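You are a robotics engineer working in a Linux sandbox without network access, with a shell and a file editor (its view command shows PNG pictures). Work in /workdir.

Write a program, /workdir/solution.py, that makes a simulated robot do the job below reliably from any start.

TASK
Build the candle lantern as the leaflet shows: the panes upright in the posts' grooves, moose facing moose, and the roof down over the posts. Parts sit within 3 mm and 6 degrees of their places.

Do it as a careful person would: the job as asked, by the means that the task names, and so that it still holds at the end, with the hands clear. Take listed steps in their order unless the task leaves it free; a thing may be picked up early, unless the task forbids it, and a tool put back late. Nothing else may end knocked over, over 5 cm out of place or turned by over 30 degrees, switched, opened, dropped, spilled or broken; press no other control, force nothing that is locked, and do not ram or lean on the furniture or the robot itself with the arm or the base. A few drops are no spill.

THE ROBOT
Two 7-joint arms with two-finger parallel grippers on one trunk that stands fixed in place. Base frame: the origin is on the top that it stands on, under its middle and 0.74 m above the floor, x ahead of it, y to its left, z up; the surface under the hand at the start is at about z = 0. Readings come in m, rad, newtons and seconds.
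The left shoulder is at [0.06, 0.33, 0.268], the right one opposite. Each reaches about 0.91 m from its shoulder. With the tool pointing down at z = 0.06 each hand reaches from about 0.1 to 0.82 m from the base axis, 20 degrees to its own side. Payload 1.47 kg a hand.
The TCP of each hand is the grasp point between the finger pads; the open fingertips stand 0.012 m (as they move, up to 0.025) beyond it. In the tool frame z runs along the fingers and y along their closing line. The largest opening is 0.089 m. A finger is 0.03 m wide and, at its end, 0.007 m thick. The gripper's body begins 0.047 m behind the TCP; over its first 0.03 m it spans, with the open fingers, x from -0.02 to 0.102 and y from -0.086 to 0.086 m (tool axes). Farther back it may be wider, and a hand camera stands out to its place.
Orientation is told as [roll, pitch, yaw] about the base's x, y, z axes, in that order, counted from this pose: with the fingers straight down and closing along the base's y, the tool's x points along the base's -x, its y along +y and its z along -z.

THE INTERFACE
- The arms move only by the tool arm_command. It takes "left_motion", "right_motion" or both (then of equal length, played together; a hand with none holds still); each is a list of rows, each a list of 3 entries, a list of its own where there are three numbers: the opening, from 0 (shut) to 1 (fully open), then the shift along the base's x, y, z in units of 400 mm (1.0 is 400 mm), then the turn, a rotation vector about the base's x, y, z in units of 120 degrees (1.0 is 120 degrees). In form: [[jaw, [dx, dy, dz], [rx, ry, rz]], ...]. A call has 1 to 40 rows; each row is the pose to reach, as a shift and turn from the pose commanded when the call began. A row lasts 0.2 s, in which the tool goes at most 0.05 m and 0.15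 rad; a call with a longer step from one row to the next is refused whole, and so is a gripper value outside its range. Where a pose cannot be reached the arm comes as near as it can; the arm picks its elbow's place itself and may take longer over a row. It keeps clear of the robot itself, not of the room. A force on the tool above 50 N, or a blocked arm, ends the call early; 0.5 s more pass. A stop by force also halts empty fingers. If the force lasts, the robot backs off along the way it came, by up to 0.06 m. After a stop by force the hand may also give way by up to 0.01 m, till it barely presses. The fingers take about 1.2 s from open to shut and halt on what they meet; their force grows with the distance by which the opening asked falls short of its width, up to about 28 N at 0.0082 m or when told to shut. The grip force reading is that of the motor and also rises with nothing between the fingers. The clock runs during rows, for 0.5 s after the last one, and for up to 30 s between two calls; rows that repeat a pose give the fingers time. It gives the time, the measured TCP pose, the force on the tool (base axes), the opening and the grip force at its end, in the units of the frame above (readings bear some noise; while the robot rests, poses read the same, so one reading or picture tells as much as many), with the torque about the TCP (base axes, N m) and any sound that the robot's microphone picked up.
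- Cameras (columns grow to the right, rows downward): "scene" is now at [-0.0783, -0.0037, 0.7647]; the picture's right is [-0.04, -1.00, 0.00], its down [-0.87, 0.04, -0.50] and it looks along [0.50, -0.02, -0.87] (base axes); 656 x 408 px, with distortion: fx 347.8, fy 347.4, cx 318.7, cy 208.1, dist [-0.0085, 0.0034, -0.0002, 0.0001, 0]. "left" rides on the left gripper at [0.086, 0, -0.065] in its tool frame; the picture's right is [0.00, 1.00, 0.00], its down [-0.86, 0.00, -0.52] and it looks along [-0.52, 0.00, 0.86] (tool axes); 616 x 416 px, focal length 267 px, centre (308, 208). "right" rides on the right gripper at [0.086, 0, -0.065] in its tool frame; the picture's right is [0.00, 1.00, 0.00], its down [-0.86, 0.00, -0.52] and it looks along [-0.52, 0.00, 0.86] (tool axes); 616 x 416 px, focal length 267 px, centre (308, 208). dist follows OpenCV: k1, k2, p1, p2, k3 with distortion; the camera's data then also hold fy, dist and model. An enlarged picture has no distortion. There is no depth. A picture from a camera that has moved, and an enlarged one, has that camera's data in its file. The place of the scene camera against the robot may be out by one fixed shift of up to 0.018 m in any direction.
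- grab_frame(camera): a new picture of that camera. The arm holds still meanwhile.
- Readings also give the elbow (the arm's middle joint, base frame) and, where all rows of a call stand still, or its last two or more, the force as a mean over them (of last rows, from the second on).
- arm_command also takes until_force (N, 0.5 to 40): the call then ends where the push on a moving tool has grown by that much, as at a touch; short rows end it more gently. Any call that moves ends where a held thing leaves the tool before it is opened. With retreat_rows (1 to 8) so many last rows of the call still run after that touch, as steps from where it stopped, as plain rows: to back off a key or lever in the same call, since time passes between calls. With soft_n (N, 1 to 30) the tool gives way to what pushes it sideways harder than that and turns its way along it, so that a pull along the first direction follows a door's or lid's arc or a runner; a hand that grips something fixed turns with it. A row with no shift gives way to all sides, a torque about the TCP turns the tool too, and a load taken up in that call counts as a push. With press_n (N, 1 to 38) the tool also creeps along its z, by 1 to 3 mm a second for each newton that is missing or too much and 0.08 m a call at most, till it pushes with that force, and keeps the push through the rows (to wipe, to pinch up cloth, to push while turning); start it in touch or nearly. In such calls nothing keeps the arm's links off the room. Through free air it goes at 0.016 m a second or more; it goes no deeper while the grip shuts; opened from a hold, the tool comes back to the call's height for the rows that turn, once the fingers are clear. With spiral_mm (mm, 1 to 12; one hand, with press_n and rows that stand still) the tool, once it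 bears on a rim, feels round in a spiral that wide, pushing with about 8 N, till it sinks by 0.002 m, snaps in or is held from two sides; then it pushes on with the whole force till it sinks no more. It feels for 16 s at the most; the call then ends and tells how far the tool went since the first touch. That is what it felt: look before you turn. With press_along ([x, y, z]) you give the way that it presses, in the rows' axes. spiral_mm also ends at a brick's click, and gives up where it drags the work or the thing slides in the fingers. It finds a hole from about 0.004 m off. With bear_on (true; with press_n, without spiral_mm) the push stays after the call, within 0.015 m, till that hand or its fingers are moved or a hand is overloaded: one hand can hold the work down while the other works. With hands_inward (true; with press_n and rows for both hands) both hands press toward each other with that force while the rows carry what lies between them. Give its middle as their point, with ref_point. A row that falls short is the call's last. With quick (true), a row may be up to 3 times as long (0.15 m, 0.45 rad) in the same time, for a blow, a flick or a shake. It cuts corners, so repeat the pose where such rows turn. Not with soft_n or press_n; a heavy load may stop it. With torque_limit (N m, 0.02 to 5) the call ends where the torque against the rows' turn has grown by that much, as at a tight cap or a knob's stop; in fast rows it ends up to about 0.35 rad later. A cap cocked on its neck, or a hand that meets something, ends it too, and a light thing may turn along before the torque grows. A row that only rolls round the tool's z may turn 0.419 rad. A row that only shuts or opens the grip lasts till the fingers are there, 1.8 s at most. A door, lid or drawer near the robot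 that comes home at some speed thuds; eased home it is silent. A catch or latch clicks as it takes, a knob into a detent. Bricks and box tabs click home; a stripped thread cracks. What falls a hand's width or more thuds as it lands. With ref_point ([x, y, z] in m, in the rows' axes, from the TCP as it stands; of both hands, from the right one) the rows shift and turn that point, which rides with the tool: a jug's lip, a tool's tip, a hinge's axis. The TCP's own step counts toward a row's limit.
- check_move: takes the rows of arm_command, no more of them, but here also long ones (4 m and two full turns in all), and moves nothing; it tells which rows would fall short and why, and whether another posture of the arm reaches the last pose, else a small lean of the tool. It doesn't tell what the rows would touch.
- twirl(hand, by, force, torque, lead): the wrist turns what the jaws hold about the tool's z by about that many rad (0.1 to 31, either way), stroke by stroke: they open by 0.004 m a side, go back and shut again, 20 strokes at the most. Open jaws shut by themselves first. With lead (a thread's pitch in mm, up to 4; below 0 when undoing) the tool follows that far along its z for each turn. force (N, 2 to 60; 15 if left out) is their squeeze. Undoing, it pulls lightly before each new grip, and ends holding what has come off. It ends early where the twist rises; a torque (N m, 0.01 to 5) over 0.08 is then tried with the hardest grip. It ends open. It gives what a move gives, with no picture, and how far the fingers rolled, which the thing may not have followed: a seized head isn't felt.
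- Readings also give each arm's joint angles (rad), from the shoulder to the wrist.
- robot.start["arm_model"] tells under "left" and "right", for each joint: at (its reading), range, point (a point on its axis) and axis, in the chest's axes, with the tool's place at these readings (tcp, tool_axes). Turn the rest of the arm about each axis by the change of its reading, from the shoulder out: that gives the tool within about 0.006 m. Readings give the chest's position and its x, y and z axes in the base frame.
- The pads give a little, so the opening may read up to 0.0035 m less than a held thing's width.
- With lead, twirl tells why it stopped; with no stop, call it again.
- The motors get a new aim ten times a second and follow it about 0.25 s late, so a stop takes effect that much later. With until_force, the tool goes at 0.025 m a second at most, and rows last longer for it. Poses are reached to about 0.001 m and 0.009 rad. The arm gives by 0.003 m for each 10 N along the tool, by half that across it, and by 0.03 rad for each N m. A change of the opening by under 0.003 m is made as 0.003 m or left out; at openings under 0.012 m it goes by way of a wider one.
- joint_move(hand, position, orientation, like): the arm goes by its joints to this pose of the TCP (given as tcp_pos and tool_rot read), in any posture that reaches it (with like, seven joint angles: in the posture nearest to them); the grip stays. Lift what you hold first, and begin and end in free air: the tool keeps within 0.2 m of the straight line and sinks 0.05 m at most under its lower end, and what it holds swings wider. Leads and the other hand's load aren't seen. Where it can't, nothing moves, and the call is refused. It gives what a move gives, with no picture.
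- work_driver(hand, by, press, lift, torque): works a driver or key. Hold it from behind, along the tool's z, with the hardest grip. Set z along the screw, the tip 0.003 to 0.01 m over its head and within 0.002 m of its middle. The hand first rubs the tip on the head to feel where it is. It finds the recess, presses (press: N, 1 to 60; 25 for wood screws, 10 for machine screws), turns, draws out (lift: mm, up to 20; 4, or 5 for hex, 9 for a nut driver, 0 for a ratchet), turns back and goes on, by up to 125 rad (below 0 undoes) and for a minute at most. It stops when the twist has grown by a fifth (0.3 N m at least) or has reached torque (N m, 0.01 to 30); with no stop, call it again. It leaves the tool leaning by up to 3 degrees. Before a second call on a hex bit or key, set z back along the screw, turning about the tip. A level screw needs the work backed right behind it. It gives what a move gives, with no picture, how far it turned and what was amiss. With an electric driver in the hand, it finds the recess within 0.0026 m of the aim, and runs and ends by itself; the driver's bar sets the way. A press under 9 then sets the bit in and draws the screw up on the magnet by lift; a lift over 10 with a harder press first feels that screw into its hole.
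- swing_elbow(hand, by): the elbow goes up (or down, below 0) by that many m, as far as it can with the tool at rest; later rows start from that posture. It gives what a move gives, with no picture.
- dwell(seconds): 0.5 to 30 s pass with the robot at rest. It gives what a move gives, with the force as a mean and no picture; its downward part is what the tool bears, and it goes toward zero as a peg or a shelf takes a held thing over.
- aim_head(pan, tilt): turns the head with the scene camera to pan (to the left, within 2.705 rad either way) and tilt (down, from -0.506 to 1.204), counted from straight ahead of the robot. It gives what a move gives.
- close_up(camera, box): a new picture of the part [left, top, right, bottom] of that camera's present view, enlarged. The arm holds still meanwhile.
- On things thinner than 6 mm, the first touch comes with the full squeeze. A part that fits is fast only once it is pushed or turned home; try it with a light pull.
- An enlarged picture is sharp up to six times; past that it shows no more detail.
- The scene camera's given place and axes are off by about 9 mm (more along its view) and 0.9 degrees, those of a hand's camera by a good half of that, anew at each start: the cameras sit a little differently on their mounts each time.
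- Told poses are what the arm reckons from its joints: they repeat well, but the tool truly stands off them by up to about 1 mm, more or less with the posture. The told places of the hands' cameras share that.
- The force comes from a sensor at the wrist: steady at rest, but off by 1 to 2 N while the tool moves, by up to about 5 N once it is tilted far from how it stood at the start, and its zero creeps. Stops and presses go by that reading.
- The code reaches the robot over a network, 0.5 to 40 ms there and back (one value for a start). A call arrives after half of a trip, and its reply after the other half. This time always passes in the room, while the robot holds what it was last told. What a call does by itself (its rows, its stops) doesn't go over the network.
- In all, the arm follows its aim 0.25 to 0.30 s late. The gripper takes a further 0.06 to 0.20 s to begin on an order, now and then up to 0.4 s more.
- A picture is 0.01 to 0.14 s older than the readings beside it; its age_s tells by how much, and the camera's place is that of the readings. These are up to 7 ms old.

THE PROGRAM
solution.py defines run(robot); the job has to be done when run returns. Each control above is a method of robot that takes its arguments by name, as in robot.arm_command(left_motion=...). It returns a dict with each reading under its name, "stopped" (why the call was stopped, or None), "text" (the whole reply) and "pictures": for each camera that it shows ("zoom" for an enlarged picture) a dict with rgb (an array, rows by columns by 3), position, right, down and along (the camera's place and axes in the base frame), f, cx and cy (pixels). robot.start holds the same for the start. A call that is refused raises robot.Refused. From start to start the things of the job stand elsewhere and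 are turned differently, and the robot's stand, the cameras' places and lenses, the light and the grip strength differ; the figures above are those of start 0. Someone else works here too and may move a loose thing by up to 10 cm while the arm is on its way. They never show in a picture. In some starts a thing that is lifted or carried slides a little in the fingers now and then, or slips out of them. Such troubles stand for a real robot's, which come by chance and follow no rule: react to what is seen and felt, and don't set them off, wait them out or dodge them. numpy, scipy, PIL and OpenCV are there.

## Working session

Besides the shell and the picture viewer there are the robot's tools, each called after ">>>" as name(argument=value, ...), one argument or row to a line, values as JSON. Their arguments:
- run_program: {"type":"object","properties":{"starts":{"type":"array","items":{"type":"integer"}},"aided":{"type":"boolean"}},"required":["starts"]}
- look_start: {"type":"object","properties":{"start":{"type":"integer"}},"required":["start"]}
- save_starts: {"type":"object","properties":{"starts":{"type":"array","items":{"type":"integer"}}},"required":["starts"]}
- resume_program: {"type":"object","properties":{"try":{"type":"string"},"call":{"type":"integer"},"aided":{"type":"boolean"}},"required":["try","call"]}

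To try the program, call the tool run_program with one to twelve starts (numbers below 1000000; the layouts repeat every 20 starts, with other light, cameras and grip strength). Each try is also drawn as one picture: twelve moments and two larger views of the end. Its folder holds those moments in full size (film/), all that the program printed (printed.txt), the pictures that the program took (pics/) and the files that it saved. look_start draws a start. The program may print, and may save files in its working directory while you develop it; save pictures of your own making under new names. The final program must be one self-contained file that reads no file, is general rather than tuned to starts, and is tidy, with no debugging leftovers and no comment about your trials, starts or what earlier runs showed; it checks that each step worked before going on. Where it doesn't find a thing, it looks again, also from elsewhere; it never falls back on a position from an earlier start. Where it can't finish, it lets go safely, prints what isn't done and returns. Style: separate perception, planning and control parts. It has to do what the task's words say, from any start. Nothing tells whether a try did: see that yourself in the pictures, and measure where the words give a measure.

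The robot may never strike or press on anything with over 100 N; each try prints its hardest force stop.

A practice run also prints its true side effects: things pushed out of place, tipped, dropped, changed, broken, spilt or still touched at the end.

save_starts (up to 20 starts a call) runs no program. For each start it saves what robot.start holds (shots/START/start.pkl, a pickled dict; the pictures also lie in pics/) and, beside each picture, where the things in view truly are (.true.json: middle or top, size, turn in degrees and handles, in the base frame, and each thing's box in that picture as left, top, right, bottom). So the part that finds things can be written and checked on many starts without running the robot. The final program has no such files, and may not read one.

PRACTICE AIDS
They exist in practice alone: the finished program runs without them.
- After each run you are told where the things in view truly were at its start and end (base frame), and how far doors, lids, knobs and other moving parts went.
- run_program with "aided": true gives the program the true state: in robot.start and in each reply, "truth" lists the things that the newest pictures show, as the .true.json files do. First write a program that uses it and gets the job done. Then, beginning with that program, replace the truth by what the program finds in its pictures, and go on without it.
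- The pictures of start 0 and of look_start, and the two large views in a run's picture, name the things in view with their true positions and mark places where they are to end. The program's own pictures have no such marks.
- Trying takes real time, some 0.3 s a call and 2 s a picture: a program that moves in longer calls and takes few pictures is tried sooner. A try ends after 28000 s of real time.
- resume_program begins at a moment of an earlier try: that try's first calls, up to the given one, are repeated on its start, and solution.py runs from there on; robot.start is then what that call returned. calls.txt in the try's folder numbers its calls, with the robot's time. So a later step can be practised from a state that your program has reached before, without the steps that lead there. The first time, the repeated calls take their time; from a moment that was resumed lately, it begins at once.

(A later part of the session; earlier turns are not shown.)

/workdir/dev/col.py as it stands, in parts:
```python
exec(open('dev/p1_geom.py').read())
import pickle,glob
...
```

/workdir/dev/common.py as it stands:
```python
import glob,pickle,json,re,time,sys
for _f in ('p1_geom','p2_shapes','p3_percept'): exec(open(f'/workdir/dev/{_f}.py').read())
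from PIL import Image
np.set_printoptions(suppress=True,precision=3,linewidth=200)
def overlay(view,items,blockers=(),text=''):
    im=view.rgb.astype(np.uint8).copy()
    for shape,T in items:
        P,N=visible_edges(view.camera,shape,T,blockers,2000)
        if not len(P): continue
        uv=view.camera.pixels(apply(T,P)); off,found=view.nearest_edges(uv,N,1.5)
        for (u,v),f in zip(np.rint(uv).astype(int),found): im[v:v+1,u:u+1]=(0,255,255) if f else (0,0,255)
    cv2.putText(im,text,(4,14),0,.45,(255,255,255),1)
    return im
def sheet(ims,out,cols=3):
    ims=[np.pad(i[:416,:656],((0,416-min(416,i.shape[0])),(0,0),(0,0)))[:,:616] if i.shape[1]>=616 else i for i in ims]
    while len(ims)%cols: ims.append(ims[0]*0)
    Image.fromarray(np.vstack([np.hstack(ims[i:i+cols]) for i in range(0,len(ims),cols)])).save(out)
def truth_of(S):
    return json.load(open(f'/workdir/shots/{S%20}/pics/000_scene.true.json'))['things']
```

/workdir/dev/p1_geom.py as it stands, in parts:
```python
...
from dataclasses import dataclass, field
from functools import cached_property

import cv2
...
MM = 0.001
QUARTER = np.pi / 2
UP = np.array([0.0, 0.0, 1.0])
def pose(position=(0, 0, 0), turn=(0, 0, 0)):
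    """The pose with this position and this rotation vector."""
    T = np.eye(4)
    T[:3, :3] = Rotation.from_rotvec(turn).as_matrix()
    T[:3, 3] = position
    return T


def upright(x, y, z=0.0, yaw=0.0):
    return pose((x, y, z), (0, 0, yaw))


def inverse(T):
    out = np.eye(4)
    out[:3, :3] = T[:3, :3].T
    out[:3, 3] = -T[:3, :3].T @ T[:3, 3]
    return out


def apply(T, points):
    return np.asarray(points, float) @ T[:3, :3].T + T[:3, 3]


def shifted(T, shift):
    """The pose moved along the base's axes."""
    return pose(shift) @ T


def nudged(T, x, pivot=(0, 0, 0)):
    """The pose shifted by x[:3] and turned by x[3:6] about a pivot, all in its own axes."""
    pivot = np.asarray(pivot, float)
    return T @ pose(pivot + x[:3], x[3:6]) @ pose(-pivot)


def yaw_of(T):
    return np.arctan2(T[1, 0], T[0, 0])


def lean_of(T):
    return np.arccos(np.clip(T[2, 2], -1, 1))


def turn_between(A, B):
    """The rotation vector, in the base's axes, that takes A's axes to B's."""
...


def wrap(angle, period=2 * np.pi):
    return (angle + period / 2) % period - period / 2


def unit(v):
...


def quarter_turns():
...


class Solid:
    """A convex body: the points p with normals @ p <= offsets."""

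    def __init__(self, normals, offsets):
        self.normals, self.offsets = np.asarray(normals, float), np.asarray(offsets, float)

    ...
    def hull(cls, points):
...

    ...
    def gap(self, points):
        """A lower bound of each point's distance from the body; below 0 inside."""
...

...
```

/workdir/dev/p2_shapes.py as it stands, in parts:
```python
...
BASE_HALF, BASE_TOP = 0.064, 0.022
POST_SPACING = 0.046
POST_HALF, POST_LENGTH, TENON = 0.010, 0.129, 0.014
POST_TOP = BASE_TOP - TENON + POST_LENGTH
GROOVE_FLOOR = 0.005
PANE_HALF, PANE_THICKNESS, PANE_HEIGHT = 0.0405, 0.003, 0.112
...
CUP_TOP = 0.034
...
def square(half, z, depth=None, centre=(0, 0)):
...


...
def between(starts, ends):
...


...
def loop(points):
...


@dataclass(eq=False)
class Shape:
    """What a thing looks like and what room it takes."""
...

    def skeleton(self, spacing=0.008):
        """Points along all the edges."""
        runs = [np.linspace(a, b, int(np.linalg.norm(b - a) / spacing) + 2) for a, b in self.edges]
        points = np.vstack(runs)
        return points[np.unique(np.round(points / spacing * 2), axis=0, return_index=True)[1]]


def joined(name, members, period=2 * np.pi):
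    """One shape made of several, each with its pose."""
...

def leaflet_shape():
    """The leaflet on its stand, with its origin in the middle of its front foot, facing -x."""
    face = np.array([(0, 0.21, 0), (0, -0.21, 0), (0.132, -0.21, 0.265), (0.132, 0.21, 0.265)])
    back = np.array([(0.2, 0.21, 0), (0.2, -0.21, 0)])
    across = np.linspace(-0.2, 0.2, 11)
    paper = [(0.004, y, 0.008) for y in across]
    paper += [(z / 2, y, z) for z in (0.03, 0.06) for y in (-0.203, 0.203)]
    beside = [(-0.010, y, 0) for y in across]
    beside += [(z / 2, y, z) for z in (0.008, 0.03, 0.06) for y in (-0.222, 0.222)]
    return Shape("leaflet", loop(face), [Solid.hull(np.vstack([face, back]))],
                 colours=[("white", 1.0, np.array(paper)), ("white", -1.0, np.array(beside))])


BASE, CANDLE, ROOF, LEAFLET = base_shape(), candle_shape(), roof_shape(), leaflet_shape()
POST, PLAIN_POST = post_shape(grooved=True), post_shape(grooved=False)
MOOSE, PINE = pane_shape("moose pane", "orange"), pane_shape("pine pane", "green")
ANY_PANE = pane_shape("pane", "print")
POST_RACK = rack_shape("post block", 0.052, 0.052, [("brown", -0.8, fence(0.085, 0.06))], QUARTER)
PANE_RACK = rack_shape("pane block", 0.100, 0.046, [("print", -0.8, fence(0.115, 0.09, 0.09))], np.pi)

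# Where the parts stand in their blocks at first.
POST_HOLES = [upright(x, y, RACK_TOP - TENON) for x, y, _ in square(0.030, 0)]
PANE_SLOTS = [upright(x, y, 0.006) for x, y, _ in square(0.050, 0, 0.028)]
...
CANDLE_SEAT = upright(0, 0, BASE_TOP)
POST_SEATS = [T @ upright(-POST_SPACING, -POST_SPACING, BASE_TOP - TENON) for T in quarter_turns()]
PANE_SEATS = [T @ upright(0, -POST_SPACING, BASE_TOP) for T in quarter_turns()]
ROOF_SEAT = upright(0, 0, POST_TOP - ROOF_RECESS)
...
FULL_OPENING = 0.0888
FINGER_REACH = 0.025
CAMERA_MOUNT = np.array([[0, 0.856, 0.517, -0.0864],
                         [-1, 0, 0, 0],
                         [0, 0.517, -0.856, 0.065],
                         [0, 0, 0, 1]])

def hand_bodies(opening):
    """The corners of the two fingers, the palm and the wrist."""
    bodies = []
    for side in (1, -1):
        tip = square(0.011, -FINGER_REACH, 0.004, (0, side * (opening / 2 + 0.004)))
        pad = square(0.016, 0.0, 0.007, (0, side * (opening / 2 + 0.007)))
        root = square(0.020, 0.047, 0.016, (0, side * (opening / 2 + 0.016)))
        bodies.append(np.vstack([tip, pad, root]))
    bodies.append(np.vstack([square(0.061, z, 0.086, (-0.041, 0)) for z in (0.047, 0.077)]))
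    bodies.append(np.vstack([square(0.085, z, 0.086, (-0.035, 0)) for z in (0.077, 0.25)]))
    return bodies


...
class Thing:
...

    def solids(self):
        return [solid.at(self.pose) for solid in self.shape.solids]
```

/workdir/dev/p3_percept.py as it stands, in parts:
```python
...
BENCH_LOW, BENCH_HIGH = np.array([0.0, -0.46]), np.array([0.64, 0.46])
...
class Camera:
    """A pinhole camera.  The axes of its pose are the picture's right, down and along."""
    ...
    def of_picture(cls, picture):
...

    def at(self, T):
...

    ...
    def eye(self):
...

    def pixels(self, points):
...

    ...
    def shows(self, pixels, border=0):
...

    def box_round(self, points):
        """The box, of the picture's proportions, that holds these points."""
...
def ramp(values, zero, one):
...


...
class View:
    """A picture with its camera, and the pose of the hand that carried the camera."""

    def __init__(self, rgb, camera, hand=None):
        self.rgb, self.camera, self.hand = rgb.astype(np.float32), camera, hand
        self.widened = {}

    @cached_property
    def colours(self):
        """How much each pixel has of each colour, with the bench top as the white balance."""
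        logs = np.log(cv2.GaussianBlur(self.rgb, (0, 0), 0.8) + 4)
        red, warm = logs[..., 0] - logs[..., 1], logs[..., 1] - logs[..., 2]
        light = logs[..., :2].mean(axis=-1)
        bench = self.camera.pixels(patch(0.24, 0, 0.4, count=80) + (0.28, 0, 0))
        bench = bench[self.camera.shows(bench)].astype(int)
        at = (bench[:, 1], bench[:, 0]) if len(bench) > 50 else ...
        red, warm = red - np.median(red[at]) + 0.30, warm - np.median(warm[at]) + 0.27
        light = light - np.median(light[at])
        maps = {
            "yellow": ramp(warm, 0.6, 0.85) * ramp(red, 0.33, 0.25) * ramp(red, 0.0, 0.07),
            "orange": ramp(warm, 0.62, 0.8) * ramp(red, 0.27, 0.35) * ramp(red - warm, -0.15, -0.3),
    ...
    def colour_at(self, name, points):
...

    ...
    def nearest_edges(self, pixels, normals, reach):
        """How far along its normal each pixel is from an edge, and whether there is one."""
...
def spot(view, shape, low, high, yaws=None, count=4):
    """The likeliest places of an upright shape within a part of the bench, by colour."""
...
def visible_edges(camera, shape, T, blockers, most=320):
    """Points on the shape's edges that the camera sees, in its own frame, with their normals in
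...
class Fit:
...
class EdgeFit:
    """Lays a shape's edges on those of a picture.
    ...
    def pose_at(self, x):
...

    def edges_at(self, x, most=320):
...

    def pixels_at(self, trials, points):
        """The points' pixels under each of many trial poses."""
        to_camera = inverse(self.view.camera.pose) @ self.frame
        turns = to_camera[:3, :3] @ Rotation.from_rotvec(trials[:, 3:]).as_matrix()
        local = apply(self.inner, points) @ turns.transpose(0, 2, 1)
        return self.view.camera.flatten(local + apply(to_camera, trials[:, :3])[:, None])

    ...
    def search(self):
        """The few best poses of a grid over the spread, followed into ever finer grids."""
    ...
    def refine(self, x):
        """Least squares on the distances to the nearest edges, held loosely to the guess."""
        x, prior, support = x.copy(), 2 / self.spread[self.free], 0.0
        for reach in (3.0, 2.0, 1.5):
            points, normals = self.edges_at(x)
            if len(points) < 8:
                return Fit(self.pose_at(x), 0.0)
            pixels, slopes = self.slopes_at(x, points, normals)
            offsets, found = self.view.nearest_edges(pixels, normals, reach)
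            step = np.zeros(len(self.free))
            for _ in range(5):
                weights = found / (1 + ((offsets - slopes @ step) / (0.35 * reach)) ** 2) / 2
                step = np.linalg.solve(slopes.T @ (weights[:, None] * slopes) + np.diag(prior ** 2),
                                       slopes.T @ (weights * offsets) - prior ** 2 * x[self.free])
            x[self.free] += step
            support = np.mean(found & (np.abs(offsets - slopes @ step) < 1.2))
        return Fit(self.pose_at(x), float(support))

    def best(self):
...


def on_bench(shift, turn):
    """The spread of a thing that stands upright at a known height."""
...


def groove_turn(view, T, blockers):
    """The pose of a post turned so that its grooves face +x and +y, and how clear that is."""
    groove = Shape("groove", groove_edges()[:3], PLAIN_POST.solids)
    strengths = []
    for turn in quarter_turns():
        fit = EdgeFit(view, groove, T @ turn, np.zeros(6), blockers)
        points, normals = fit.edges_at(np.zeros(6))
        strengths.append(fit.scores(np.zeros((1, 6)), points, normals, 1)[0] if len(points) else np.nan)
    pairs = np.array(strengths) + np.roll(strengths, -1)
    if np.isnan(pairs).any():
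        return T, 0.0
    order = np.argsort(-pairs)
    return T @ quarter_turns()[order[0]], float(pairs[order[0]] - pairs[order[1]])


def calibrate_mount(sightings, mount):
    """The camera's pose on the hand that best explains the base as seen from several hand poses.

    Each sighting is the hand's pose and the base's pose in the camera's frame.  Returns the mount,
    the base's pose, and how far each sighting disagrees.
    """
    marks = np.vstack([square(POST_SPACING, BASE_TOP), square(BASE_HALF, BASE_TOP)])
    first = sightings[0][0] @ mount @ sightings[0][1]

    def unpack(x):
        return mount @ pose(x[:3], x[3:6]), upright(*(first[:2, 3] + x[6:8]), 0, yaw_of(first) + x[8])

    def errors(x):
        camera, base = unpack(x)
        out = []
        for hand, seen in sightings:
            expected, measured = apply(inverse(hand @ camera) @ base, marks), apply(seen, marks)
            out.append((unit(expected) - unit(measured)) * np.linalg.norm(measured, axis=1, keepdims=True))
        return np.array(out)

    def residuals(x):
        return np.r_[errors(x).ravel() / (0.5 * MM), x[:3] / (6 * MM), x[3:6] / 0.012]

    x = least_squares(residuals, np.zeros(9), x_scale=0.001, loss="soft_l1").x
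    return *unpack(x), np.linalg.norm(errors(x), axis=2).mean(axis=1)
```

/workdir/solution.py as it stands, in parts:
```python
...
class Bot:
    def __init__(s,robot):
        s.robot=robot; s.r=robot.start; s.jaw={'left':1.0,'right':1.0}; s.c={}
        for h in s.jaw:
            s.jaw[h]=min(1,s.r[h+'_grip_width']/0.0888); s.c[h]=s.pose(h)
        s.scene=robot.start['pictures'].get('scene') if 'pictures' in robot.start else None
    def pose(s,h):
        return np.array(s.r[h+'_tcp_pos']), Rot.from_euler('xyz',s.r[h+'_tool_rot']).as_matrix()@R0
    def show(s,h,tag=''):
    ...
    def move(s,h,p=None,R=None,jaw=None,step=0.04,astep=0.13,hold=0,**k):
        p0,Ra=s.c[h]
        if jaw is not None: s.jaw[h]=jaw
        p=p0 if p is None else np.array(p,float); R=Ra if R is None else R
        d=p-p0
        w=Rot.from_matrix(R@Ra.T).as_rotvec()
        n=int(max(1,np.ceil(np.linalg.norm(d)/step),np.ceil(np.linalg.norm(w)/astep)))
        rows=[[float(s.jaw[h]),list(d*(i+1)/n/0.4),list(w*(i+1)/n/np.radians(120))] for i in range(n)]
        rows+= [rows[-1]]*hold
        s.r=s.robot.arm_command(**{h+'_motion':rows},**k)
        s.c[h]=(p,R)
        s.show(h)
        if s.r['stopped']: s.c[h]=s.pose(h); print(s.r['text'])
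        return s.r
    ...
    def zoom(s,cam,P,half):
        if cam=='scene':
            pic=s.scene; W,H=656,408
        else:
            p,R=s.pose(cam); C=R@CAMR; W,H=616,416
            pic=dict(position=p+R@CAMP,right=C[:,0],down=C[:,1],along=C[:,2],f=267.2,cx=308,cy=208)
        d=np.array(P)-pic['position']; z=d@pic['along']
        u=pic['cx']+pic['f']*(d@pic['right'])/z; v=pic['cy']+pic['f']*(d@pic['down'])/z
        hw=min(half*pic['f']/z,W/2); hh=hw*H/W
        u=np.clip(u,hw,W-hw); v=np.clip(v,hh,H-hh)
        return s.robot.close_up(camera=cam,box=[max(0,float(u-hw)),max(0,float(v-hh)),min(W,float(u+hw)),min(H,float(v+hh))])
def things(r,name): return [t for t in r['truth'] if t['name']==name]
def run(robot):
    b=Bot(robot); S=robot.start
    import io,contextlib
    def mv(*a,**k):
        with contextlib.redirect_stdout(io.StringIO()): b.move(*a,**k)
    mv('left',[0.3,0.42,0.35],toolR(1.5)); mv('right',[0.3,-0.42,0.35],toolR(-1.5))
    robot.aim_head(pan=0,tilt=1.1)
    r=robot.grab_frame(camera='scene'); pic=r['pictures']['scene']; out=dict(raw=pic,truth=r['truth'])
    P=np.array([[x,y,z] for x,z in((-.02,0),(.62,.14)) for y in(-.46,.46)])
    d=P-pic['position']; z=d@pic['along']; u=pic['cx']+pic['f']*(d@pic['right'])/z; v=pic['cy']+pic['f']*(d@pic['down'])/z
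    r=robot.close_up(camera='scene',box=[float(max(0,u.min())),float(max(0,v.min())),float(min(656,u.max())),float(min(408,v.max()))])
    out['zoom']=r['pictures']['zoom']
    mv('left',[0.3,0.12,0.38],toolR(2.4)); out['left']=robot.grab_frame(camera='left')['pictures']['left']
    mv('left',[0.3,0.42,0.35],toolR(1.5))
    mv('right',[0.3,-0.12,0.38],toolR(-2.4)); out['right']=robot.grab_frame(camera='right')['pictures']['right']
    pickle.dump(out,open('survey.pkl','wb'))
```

```bash
cd /workdir; python3 - <<'E'
s=open('dev/p3_percept.py').read()
s=s.replace('''def groove_turn(''','''def line_of_sight(camera, point):
    """A frame at the point whose z points at the camera and whose x is level."""
    z = unit(camera.eye - point)
    x = unit(np.cross(z, np.cross(camera.pose[:3, 0], z)))
    T = pose(point)
    T[:3, :3] = np.array([x, np.cross(z, x), z]).T
    return T


def base_in_camera(view, guess, shift, depth, blockers):
    """The base's pose in the camera's frame, fitted without trust in the camera's place."""
    frame = line_of_sight(view.camera, apply(guess, (0, 0, BASE_TOP)))
    fit = EdgeFit(view, BASE, guess, (shift, shift, depth, 0.03, 0.03, 0.06), blockers, frame).best()
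    return Fit(inverse(view.camera.pose) @ fit.pose, fit.support)


def groove_turn(''').replace("whose z points at the camera and whose x is level","whose z points at the camera and whose x points right in the picture")
open('dev/p3_percept.py','w').write(s)
E
cat > dev/t2.py <<'E'
exec(open('dev/common.py').read())
D=pickle.load(open('runs/006_start0/views.pkl','rb')); L=D['log']; rng=np.random.default_rng(0)
M0=pose(CAMERA_MOUNT[:3,3],Rotation.from_matrix(CAMERA_MOUNT[:3,:3]).as_rotvec())
def view(i,mount):
    l=L[i]; c=Camera.of_picture(l['pic']); hand=c.pose@inverse(M0); hand[:3,3]=l['read'][l['cam']+'_tcp_pos']
    return View(l['pic']['rgb'],c.at(hand@mount),hand)
def fingers(v,w=.0888): return [Solid.hull(b).at(v.hand) for b in hand_bodies(w)[:2]]
mounts={}; ims=[]
for side,ids in(('left',range(9)),('right',range(21,30))):
    S=[]; t0=time.time()
    for i in ids:
        v=view(i,M0); g=upright(.344+rng.uniform(-.005,.005),-.007+rng.uniform(-.005,.005),0,np.radians(77)+rng.uniform(-.03,.03))
        f=base_in_camera(v,g,.014,.012,fingers(v)); S.append((v.hand,f.pose)); print('%.2f'%f.support,end=' ')
        if i in(2,27): ims.append(overlay(v,[(BASE,v.camera.pose@f.pose)]))
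    for sub in(range(9),[0,3,5,6,8],[1,4,7,8]):
        m,b,e=calibrate_mount([S[k] for k in sub],M0); d=inverse(M0)@m
        print(side,d[:3,3]*1e3,Rotation.from_matrix(d[:3,:3]).as_rotvec()*1e3,b[:2,3]*1e3,np.degrees(yaw_of(b)).round(2),e*1e3,'%.1fs'%(time.time()-t0))
        mounts.setdefault(side,m)
base=b
v=View(L[20]['pic']['rgb'],Camera.of_picture(L[20]['pic'])); g=spot(v,BASE,BENCH_LOW,BENCH_HIGH,np.arange(.7,2.2,.08))[0][1]
f=base_in_camera(v,g,.008,.04,[]); cam=base@inverse(f.pose); print('scene',f.support,(cam[:3,3]-v.camera.eye)*1e3,turn_between(v.camera.pose,cam)*1e3)
tr=truth_of(0); P=[t for t in tr if t['name']=='grooved post']
def j(s): return upright(rng.uniform(-s,s),rng.uniform(-s,s),0,rng.uniform(-.05,.05))
for i in range(9,19):
    v=view(i,mounts['left']); o='%d'%i; it=[]
    for t in P:
        T=upright(*t['centre'][:2],.010,np.radians(t['yaw']+180))
        if not v.camera.shows(v.camera.pixels(apply(T,square(.01,.129))),3).all(): continue
        bl=fingers(v)+[s.at(upright(*u['centre'][:2],.01,np.radians(u['yaw']))) for u in P if u is not t for s in POST.solids]+[POST_RACK.solids[0].at(upright(.341,.27,0,np.radians(31)))]
        t0=time.time(); f=EdgeFit(v,PLAIN_POST,T@j(.007)@quarter_turns()[rng.integers(4)],on_bench(.012,.1),bl).best()
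        G,m=groove_turn(v,f.pose,bl); f2=EdgeFit(v,POST,G,on_bench(.001,.03),bl).best()
        o+=' | %.2f %.2f m%.2f %s %.1f %.1fs'%(f.support,f2.support,m,(f2.pose[:2,3]*1e3).round(1),np.degrees(wrap(yaw_of(f2.pose)-yaw_of(T))),time.time()-t0)
        it.append((POST,f2.pose))
    print(o)
    if i in(10,12,16): ims.append(overlay(v,it))
v=view(19,mounts['left']); f=EdgeFit(v,CANDLE,upright(.524,.261)@j(.008),on_bench(.012,0)).best(); print('candle',f.support,f.pose[:2,3]); ims.append(overlay(v,[(CANDLE,f.pose)]))
P=[t for t in tr if t['name'].endswith(' pane')]
for i in range(30,35):
    v=view(i,mounts['right']); o='%d'%i; it=[]
    for t in P:
        T=upright(*t['centre'][:2],.006,np.radians(t['yaw']))
        bl=fingers(v)+[s.at(upright(*u['centre'][:2],.006,np.radians(u['yaw']))) for u in P if u is not t for s in MOOSE.solids]+[PANE_RACK.solids[0].at(upright(.4325,-.2685,0,np.radians(-66)))]
        f=EdgeFit(v,MOOSE,T@j(.005),(.010,.010,0,.05,0,.06),bl).best()
        o+=' | %.2f %s %.1f l%.1f'%(f.support,(f.pose[:2,3]*1e3).round(1),np.degrees(yaw_of(f.pose)),np.degrees(lean_of(f.pose))); it.append((MOOSE,f.pose))
    print(o)
    if i in(31,33): ims.append(overlay(v,it))
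for i in(35,36):
    v=view(i,mounts['right']); f=EdgeFit(v,ROOF,upright(.231,-.232,0,np.radians(81))@j(.008),on_bench(.012,.1)).best(); print('roof',f.support,f.pose[:2,3]*1e3,np.degrees(yaw_of(f.pose)))
ims.append(overlay(v,[(ROOF,f.pose)]))
sheet(ims,'m1.png')
E
python3 dev/t2.py
```

```text
Traceback (most recent call last):
  File "/workdir/dev/t2.py", line 3, in <module>
    M0=pose(CAMERA_MOUNT[:3,3],Rotation.from_matrix(CAMERA_MOUNT[:3,:3]).as_rotvec())
                               ~~~~~~~~~~~~~~~~~~~~^^^^^^^^^^^^^^^^^^^^^
  File "scipy/spatial/transform/_rotation.pyx", line 1143, in scipy.spatial.transform._rotation.Rotation.from_matrix
ValueError: Non-positive determinant (left-handed or null coordinate frame) in rotation matrix 0: [[ 0.     0.856  0.517]
 [-1.     0.     0.   ]
 [ 0.     0.517 -0.856]].
```

```bash
cd /workdir; python3 - <<'E'
s=open('dev/p2_shapes.py').read()
a=s.index('CAMERA_MOUNT = '); b=s.index('def hand_bodies')
s=s[:a]+'''CAMERA_MOUNT = pose((-0.0864, 0, 0.065), (0, -np.radians(31.13), 0)) @ pose(turn=unit((1, 1, 0)) * np.pi)


'''+s[b:]
open('dev/p2_shapes.py','w').write(s)
E
python3 -c "
exec(open('dev/common.py').read()); print(CAMERA_MOUNT)"; python3 dev/t2.py
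```

```text
[[ 0.     0.856  0.517 -0.086]
 [ 1.     0.    -0.     0.   ]
 [-0.     0.517 -0.856  0.065]
 [ 0.     0.     0.     1.   ]]
0.70 0.82 0.79 0.90 0.95 0.88 0.90 0.93 0.84 left [ 2.864  1.299 -8.313] [-3.819  4.031 -9.108] [343.666  -7.802] 77.23 [0.91  0.279 0.056 0.249 0.156 0.137 0.187 0.151 0.175] 2.0s
left [ 3.766  1.938 -7.876] [-2.137 -2.646  4.417] [343.458  -7.844] 76.37 [0.593 0.392 0.294 0.105 0.099] 2.0s
left [ 2.582  1.092 -8.497] [ -4.169   7.648 -16.097] [343.71   -7.932] 77.68 [0.085 0.092 0.097 0.119] 2.0s
0.81 0.83 0.85 0.85 0.90 0.90 0.83 0.93 0.84 right [-0.548  2.256 -0.784] [-6.16   1.814 -5.013] [343.939  -7.51 ] 77.3 [0.089 0.065 0.107 0.114 0.138 0.125 0.109 0.153 0.065] 1.8s
right [-0.387  2.24  -0.795] [-6.142  1.198 -4.113] [343.943  -7.473] 77.22 [0.104 0.063 0.062 0.068 0.077] 1.8s
right [-0.643  2.158 -0.841] [-6.643  1.627 -4.   ] [343.904  -7.588] 77.25 [0.039 0.068 0.073 0.052] 1.8s
scene 0.85625 [-3.957 -1.488  4.99 ] [-9.629 11.927 -1.695]
9 | 0.85 0.91 m0.69 [299.9 279.7] 0.2 0.1s | 0.77 0.86 m0.74 [351.4 310.8] 0.3 0.0s | 0.80 0.88 m0.72 [382.4 259.4] -0.1 0.1s
10 | 0.89 0.93 m0.65 [300.2 279.8] 0.2 0.1s | 0.79 0.86 m0.75 [351.6 310.8] 0.2 0.1s | 0.81 0.88 m0.73 [331.3 228.5] -0.4 0.1s
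11 | 0.89 0.98 m0.71 [299.9 280. ] 0.2 0.1s | 0.68 0.78 m0.70 [351.3 311.1] 0.3 0.1s | 0.90 0.96 m0.60 [331.  228.6] 0.2 0.1s | 0.77 0.81 m0.67 [382.4 259.7] 0.3 0.1s
12 | 0.84 0.96 m0.69 [330.9 228.6] 0.2 0.3s
13 | 0.68 0.82 m0.71 [331.2 229. ] 0.3 0.3s
14 | 0.72 0.91 m0.71 [331.4 228.7] 0.2 0.3s
15 | 0.78 0.85 m0.75 [331.3 228.8] 0.1 0.3s
16 | 0.74 0.85 m0.53 [331.1 228.4] 0.3 0.3s
17 | 0.75 0.86 m0.68 [331.2 228.6] 0.1 0.3s
18 | 0.75 0.83 m0.72 [331.1 228.8] 0.2 0.3s
candle 0.7123287671232876 [0.524 0.26 ]
30 | 0.98 [ 387.9 -230.2] -66.4 l0.1 | 0.94 [ 425.1 -326.1] -66.3 l2.3 | 0.91 [ 479.6 -301.9] -66.3 l1.9 | 0.88 [ 435.9 -212. ] -66.2 l0.0
31 | 0.87 [ 387.7 -233.6] -66.3 l0.6 | 0.92 [ 426.3 -326.2] -66.8 l1.5 | 0.98 [ 478.8 -303.1] -66.2 l1.5 | 0.98 [ 438.1 -211.5] -66.6 l1.3
32 | 0.97 [ 386.8 -233.6] -66.2 l1.1 | 0.89 [ 425.7 -326.1] -66.2 l1.9 | 0.91 [ 478.4 -302.4] -65.4 l1.4 | 0.87 [ 438.2 -210.9] -66.4 l1.5
33 | 0.92 [ 388.8 -234.6] -66.2 l1.0 | 0.96 [ 428.5 -330.5] -65.7 l1.9 | 0.97 [ 480.3 -302.2] -66.1 l2.1 | 0.82 [ 445. -215.] -66.2 l2.1
34 | 0.85 [ 383.9 -235.4] -66.2 l2.9 | 1.00 [ 424.9 -328. ] -66.5 l2.2 | 0.00 [ 478.3 -308.3] -67.8 l0.0 | 0.00 [ 442.4 -213.2] -65.0 l0.0
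roof 0.9050847457627119 [ 231.073 -232.485] 80.62343354501473
roof 0.85 [ 231.398 -232.502] 80.58621410982595
```

View /workdir/m1.png

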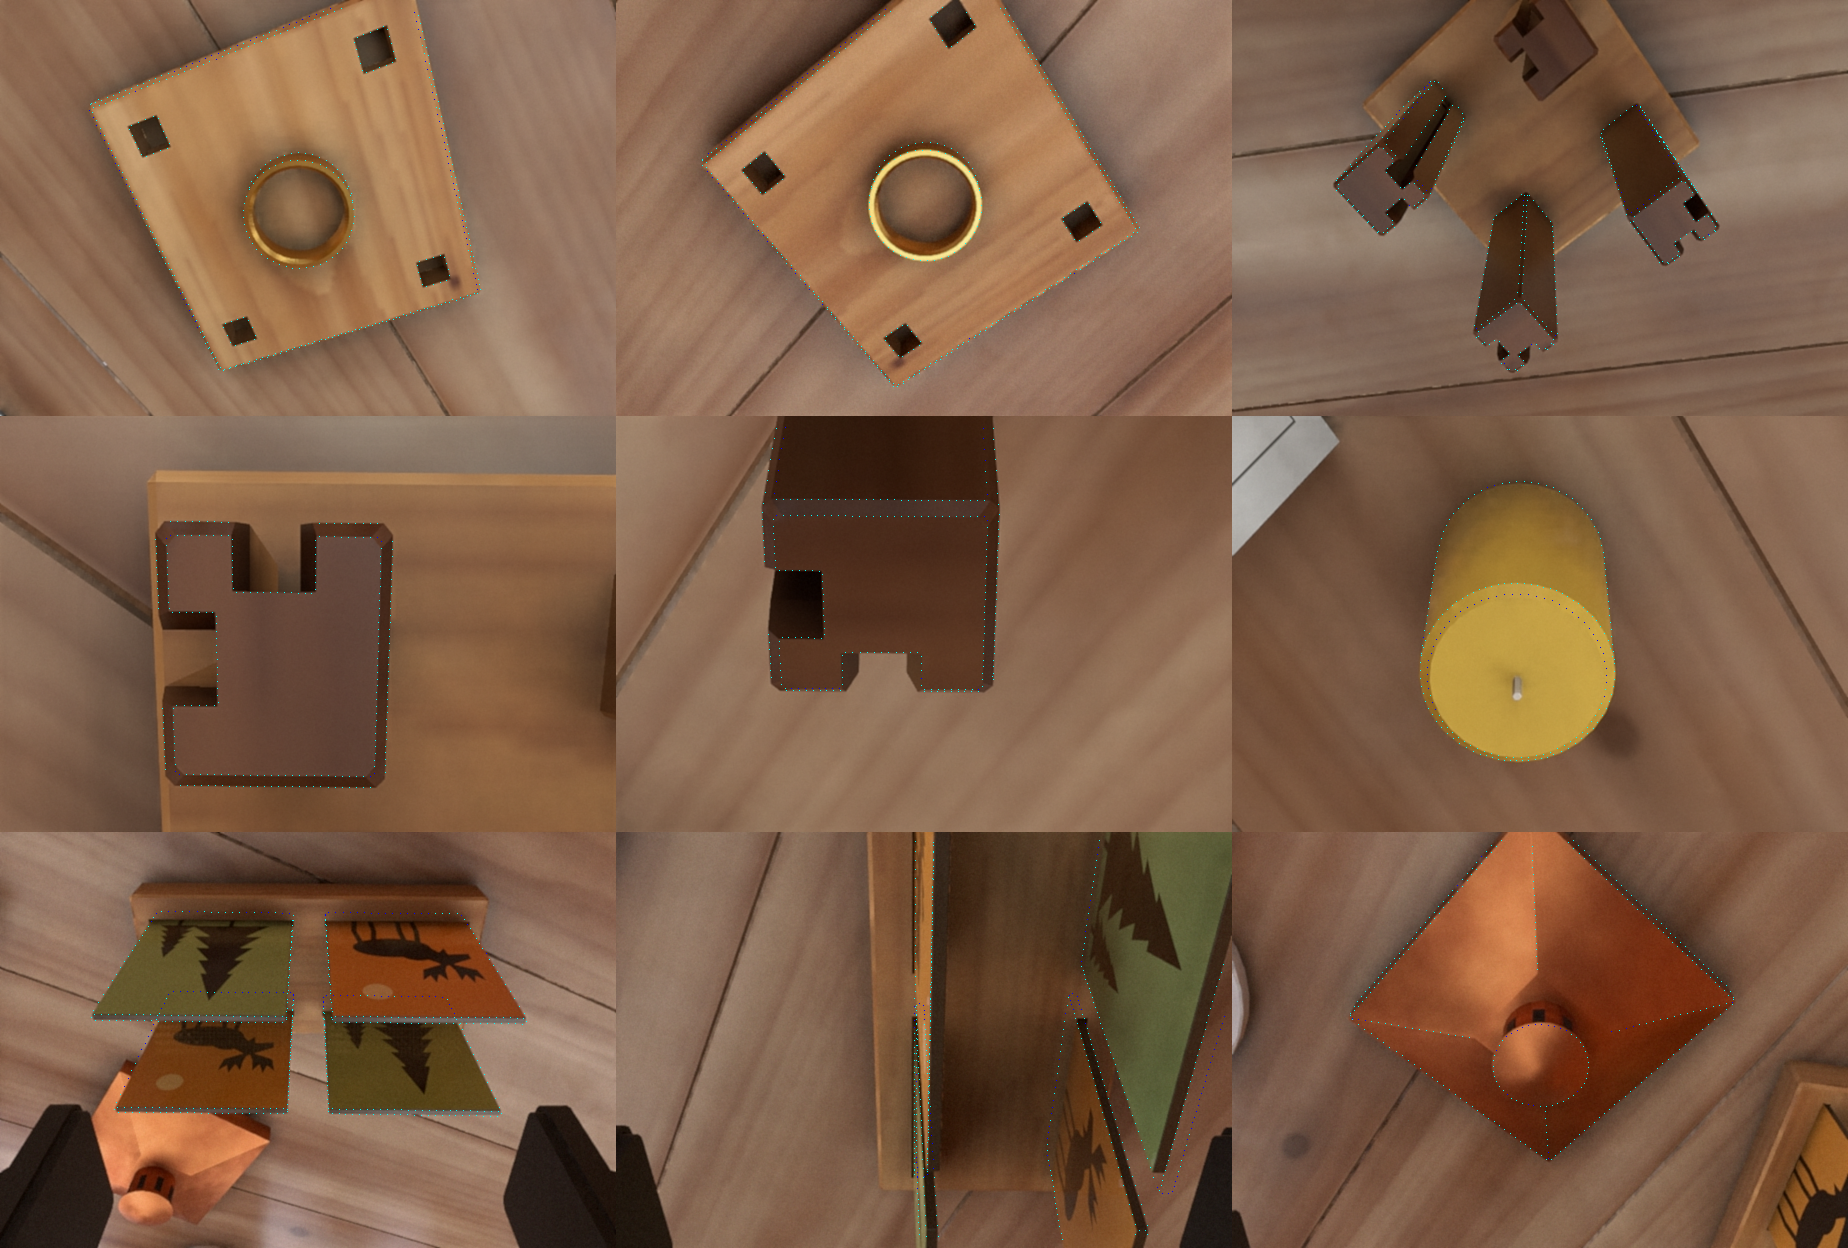

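```bash
cd /workdir; python3 - <<'E'
s=open('dev/p3_percept.py').read()
s=s.replace('''            support = np.mean(found & (np.abs(offsets - slopes @ step) < 1.2))
        return Fit(self.pose_at(x), float(support))
''','''        agreeing = np.sum(found & (np.abs(offsets - slopes @ step) < 1.2))
        return Fit(self.pose_at(x), agreeing / max(len(points), 0.9 * self.expected))
''').replace("x, prior, support = x.copy(), 2 / self.spread[self.free], 0.0","x, prior = x.copy(), 2 / self.spread[self.free]")
s=s.replace('''    def pixels_at(self''','''    @cached_property
    def expected(self):
        """How many edge points are in sight at the guess."""
        return len(self.edges_at(np.zeros(6))[0])

    def pixels_at(self''')
open('dev/p3_percept.py','w').write(s)
s=open('dev/p2_shapes.py').read()
s=s.replace('''    def skeleton(self, spacing=0.008):
        """Points along all the edges."""
''','''    @cached_property
    def skeleton(self):
        """Points along all the edges."""
        spacing = 0.008
''')
s=s.replace('''def leaflet_shape():''','''def block_shape(name, low, high):
    corners = np.array(list(itertools.product(*zip(low, high))))
    sides = [between(corners[::2], corners[1::2]), loop(corners[[1, 3, 7, 5]])]
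    return Shape(name, np.concatenate(sides), [Solid.box(low, high)])


def leaflet_shape():''')
s=s.replace('''
# Where the parts stand in their blocks''','''MAST = block_shape("mast", (-0.06, -0.03, 0), (0.03, 0.03, 0.7))
NEIGHBOUR = block_shape("next bench place", (0.1, 0.46, 0), (0.7, 0.8, 0.15))

# Where the parts stand in their blocks''')
s=s.replace('''@dataclass(eq=False)
class Thing:''','''@lru_cache(maxsize=None)
def hand_solids(opening):
    return [Solid.hull(body) for body in hand_bodies(opening)]


@dataclass(eq=False)
class Thing:''')
open('dev/p2_shapes.py','w').write(s)
s=open('dev/p1_geom.py').read()
s=s.replace("import cached_property\n","import cached_property, lru_cache\n")
a=s.index('def nudged'); b=s.index('def yaw_of'); s=s[:a]+s[b:]
s=s.replace('''def wrap(''','''def distance(A, B):
    return np.linalg.norm(A[:3, 3] - B[:3, 3])


def blend(A, B, share):
    """The pose this share of the way from A to B."""
    T = pose(turn=share * turn_between(A, B)) @ A
    T[:3, 3] = A[:3, 3] + share * (B[:3, 3] - A[:3, 3])
    return T


def at_height(T, z):
    return shifted(T, (0, 0, z - T[2, 3]))


def wrap(''')
open('dev/p1_geom.py','w').write(s)
E
cat > dev/p3b_bench.py <<'E'


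GOOD_FIT = 0.55


class Bench:
    """What is known of the things on the bench, and how pictures renew it."""

    def __init__(self):
        self.fixtures = [Thing(MAST, np.eye(4)), Thing(NEIGHBOUR, np.eye(4))]
        self.base = self.leaflet = None
        self.racks, self.parts = [], []

    def things(self, but=()):
        known = self.fixtures + [self.base, self.leaflet] + self.racks + self.parts
        return [thing for thing in known if thing is not None and thing not in but]

    def standing_in(self, holder):
        return [part for part in self.parts if part.holder is holder]

    def blockers(self, view, thing):
        """The bodies that may hide parts of the thing."""
        near = [other for other in self.things(but=[thing] + self.fixtures)
                if distance(other.pose, thing.pose) < 0.35]
        return view.fingers + [solid for other in near for solid in other.solids()]

    def whole(self, thing):
        """The shape of a thing with all that stands in it."""
        members = [(part.shape, part.place) for part in self.standing_in(thing)]
        if not members:
            return thing.shape
        return joined(thing.shape.name, [(thing.shape, np.eye(4))] + members, thing.shape.period)

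    def pick_out(self, view, shape, low, high, yaws=None):
        """The best place of the shape that is on the bench, not in the leaflet's pictures."""
        fits = []
        for score, place in spot(view, shape, low, high, yaws):
            printed = self.leaflet and self.leaflet.solids()[0].gap(place[:3, 3] + 0.01 * UP) < 0
            if score > 0.4 and not printed:
                fit = EdgeFit(view, shape, place, on_bench(0.008, 0.12 if shape.period else 0),
                              view.fingers).best()
                fits.append((score + fit.support / 2, fit))
        return max(fits, key=lambda pair: pair[0])[1] if fits else None

    def discover(self, view):
        """Finds everything in a picture of the whole bench.  Returns the names of what it lacks."""
        post_rack, pane_rack = Thing(POST_RACK, np.eye(4)), Thing(PANE_RACK, np.eye(4))
        candle, roof = Thing(CANDLE, np.eye(4)), Thing(ROOF, np.eye(4))
        panes = [Thing(ANY_PANE, slot, pane_rack) for slot in PANE_SLOTS]
        self.base, self.leaflet, self.racks = Thing(BASE, np.eye(4)), None, [post_rack, pane_rack]
        self.parts = [candle, roof] + [Thing(PLAIN_POST, hole, post_rack) for hole in POST_HOLES] + panes
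        fit = self.pick_out(view, LEAFLET, (0.35, -0.3), (0.7, 0.3), np.arange(-0.5, 0.51, 0.025))
        self.leaflet = Thing(LEAFLET, fit.pose) if fit else None
        lacking = []
        for thing in (self.base, post_rack, pane_rack, candle, roof):
            fit = self.pick_out(view, self.whole(thing), BENCH_LOW, BENCH_HIGH)
            if fit is None or fit.support < 0.45:
                lacking.append(thing.shape.name)
            else:
                thing.place = fit.pose
        panes.sort(key=lambda pane: mooseness(view, pane.pose))
        for pane, shape in zip(panes, (PINE, PINE, MOOSE, MOOSE)):
            pane.shape = shape
        return lacking

    def follow(self, view, thing, reach=0.13):
        """Finds an upright thing again that may have been moved.  Returns whether it did."""
        middle = thing.pose[:2, 3]
        yaws = yaw_of(thing.pose) + np.arange(-0.8, 0.81, 0.08) if thing.shape.period else None
        fit = self.pick_out(view, self.whole(thing), middle - reach, middle + reach, yaws)
        if fit is None or fit.support < GOOD_FIT:
            return False
        thing.place = fit.pose
        return True

    def measure(self, view, thing, spread, frame=None):
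        """Renews the thing's pose from a close view.  Returns whether the thing was there."""
        fit = EdgeFit(view, thing.shape, thing.pose, spread, self.blockers(view, thing), frame).best()
        if fit.support < GOOD_FIT:
            return False
        thing.put(fit.pose, thing.holder)
        return True

    def measure_standing(self, view, thing, slack):
        """Measures a thing that stands on the bench, or one in a block together with the block."""
        root = thing.holder or thing
        if not self.measure(view, root, on_bench(slack, 0.08 if root.shape.period else 0)):
            return False
        if thing.shape in (MOOSE, PINE):
            in_slot = thing.pose @ pose((0, 0, 0.009))
            if not self.measure(view, thing, (0.005, 0.0005, 0, 0.06, 0, 0.02), in_slot):
                return False
            return (mooseness(view, thing.pose) > 0) == (thing.shape is MOOSE)
        if thing.shape in (POST, PLAIN_POST):
            if not self.measure(view, thing, on_bench(0.002, 0.05)):
                return False
            turned, clearness = groove_turn(view, thing.pose, self.blockers(view, thing))
            if clearness < 0.2:
                return False
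            thing.shape = POST
            thing.put(turned, thing.holder)
        return True
E
python3 - <<'E'
s=open('/workdir/dev/p3_percept.py').read()
s=s.replace('''    def __init__(self, rgb, camera, hand=None):
        self.rgb, self.camera, self.hand = rgb.astype(np.float32), camera, hand
''','''    def __init__(self, rgb, camera, hand=None, opening=0.0):
        self.rgb, self.camera, self.hand = rgb.astype(np.float32), camera, hand
        self.opening = opening
        self.fingers = [] if hand is None else [solid.at(hand) for solid in hand_solids(opening)[:2]]
''')
s=s.replace('''def calibrate_mount(''','''def mooseness(view, T):
    """Above 0 where the pane's sky is the moose pane's orange, below 0 where it is green."""
    sky = apply(T, ANY_PANE.colours[0][2])
    return view.colour_at("orange", sky) - view.colour_at("green", sky)


def calibrate_mount(''')
open('/workdir/dev/p3_percept.py','w').write(s)
s=open('/workdir/dev/p2_shapes.py').read()
s=s.replace('''    def solids(self):
        return [solid.at(self.pose) for solid in self.shape.solids]
''','''    def put(self, T, holder=None):
        self.place, self.holder = T if holder is None else inverse(holder.pose) @ T, holder

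    def solids(self):
        return [solid.at(self.pose) for solid in self.shape.solids]

    def points(self):
        return apply(self.pose, self.shape.skeleton)
''')
open('/workdir/dev/p2_shapes.py','w').write(s)
E
cat > dev/p4_plan.py <<'E'


# ======================================================================================
# Planning: which hand takes which part how, and which way it goes
# ======================================================================================

SHOULDERS = {"left": np.array([0.06, 0.33]), "right": np.array([0.06, -0.33])}
PARKED = {"left": upright(0.24, 0.54, 0.40, 2.2), "right": upright(0.24, -0.54, 0.40, -2.2)}
HOVER = 0.195      # with the TCP this high, the fingers pass over everything that stands


@dataclass
class Handling:
    """How a kind of part is taken."""
    height: float      # of the TCP above the part's foot
    width: float       # between the pads
    opening: float     # on the way down and after letting go
    turns: tuple       # the yaws that the hand may have against the part


ROUND = tuple(np.arange(24) * np.pi / 12)
SQUARE = tuple(np.arange(4) * QUARTER)
HANDLING = {
    CANDLE: Handling(0.052, 0.036, 0.058, ROUND),
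    POST: Handling(0.112, 0.020, 0.040, SQUARE),
    MOOSE: Handling(0.100, 0.003, 0.024, SQUARE[::2]),
    ROOF: Handling(0.066, 0.037, 0.060, SQUARE),
}
HANDLING[PLAIN_POST], HANDLING[PINE] = HANDLING[POST], HANDLING[MOOSE]


def bearing(side, point):
    dx, dy = point[:2] - SHOULDERS[side]
    return np.arctan2(dy, dx)


def wrist_angle(side, hand):
    """The wrist's roll for a hand that points down; its stops are at 0 and at a full turn."""
    return (yaw_of(hand) - bearing(side, hand[:3, 3])) % (2 * np.pi)


def strain(side, hand):
    """How awkward a pose is for an arm: below 1 it is easy, at infinity out of reach."""
    radius = np.linalg.norm(hand[:2, 3] - SHOULDERS[side])
    roll = abs(wrist_angle(side, hand) - np.pi)
    if not 0.16 < radius < 0.78 or roll > np.pi - 0.3:
        return np.inf
    return (0.05 * roll + 2 * ramp(roll, np.pi - 0.8, np.pi - 0.3) + 4 * ramp(radius, 0.25, 0.16)
            + 2 * ramp(radius, 0.5, 0.78))


def clearance(hand, opening, things, load=()):
    """The least room between the things and the hand with the points of its load."""
    corners = apply(hand, np.vstack(hand_bodies(opening) + list(load)))
    room = 0.1
    for thing in things:
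        points = apply(inverse(hand) @ thing.pose, thing.shape.skeleton)
        room = min([room] + [solid.gap(points).min() for solid in hand_solids(opening)]
                   + [solid.gap(corners).min() for solid in thing.solids()])
    return room


def cost_of(side, hand, opening, things):
    cost = strain(side, hand)
    if np.isfinite(cost):
        room = clearance(hand, opening, things)
        cost += np.inf if room < 0.003 else 6 * ramp(room, 0.025, 0.003) ** 2
    return cost


def straight(start, goal, step, turn_step=0.12):
    """Poses at even steps along the straight way, without the start."""
    turn = np.linalg.norm(turn_between(start, goal))
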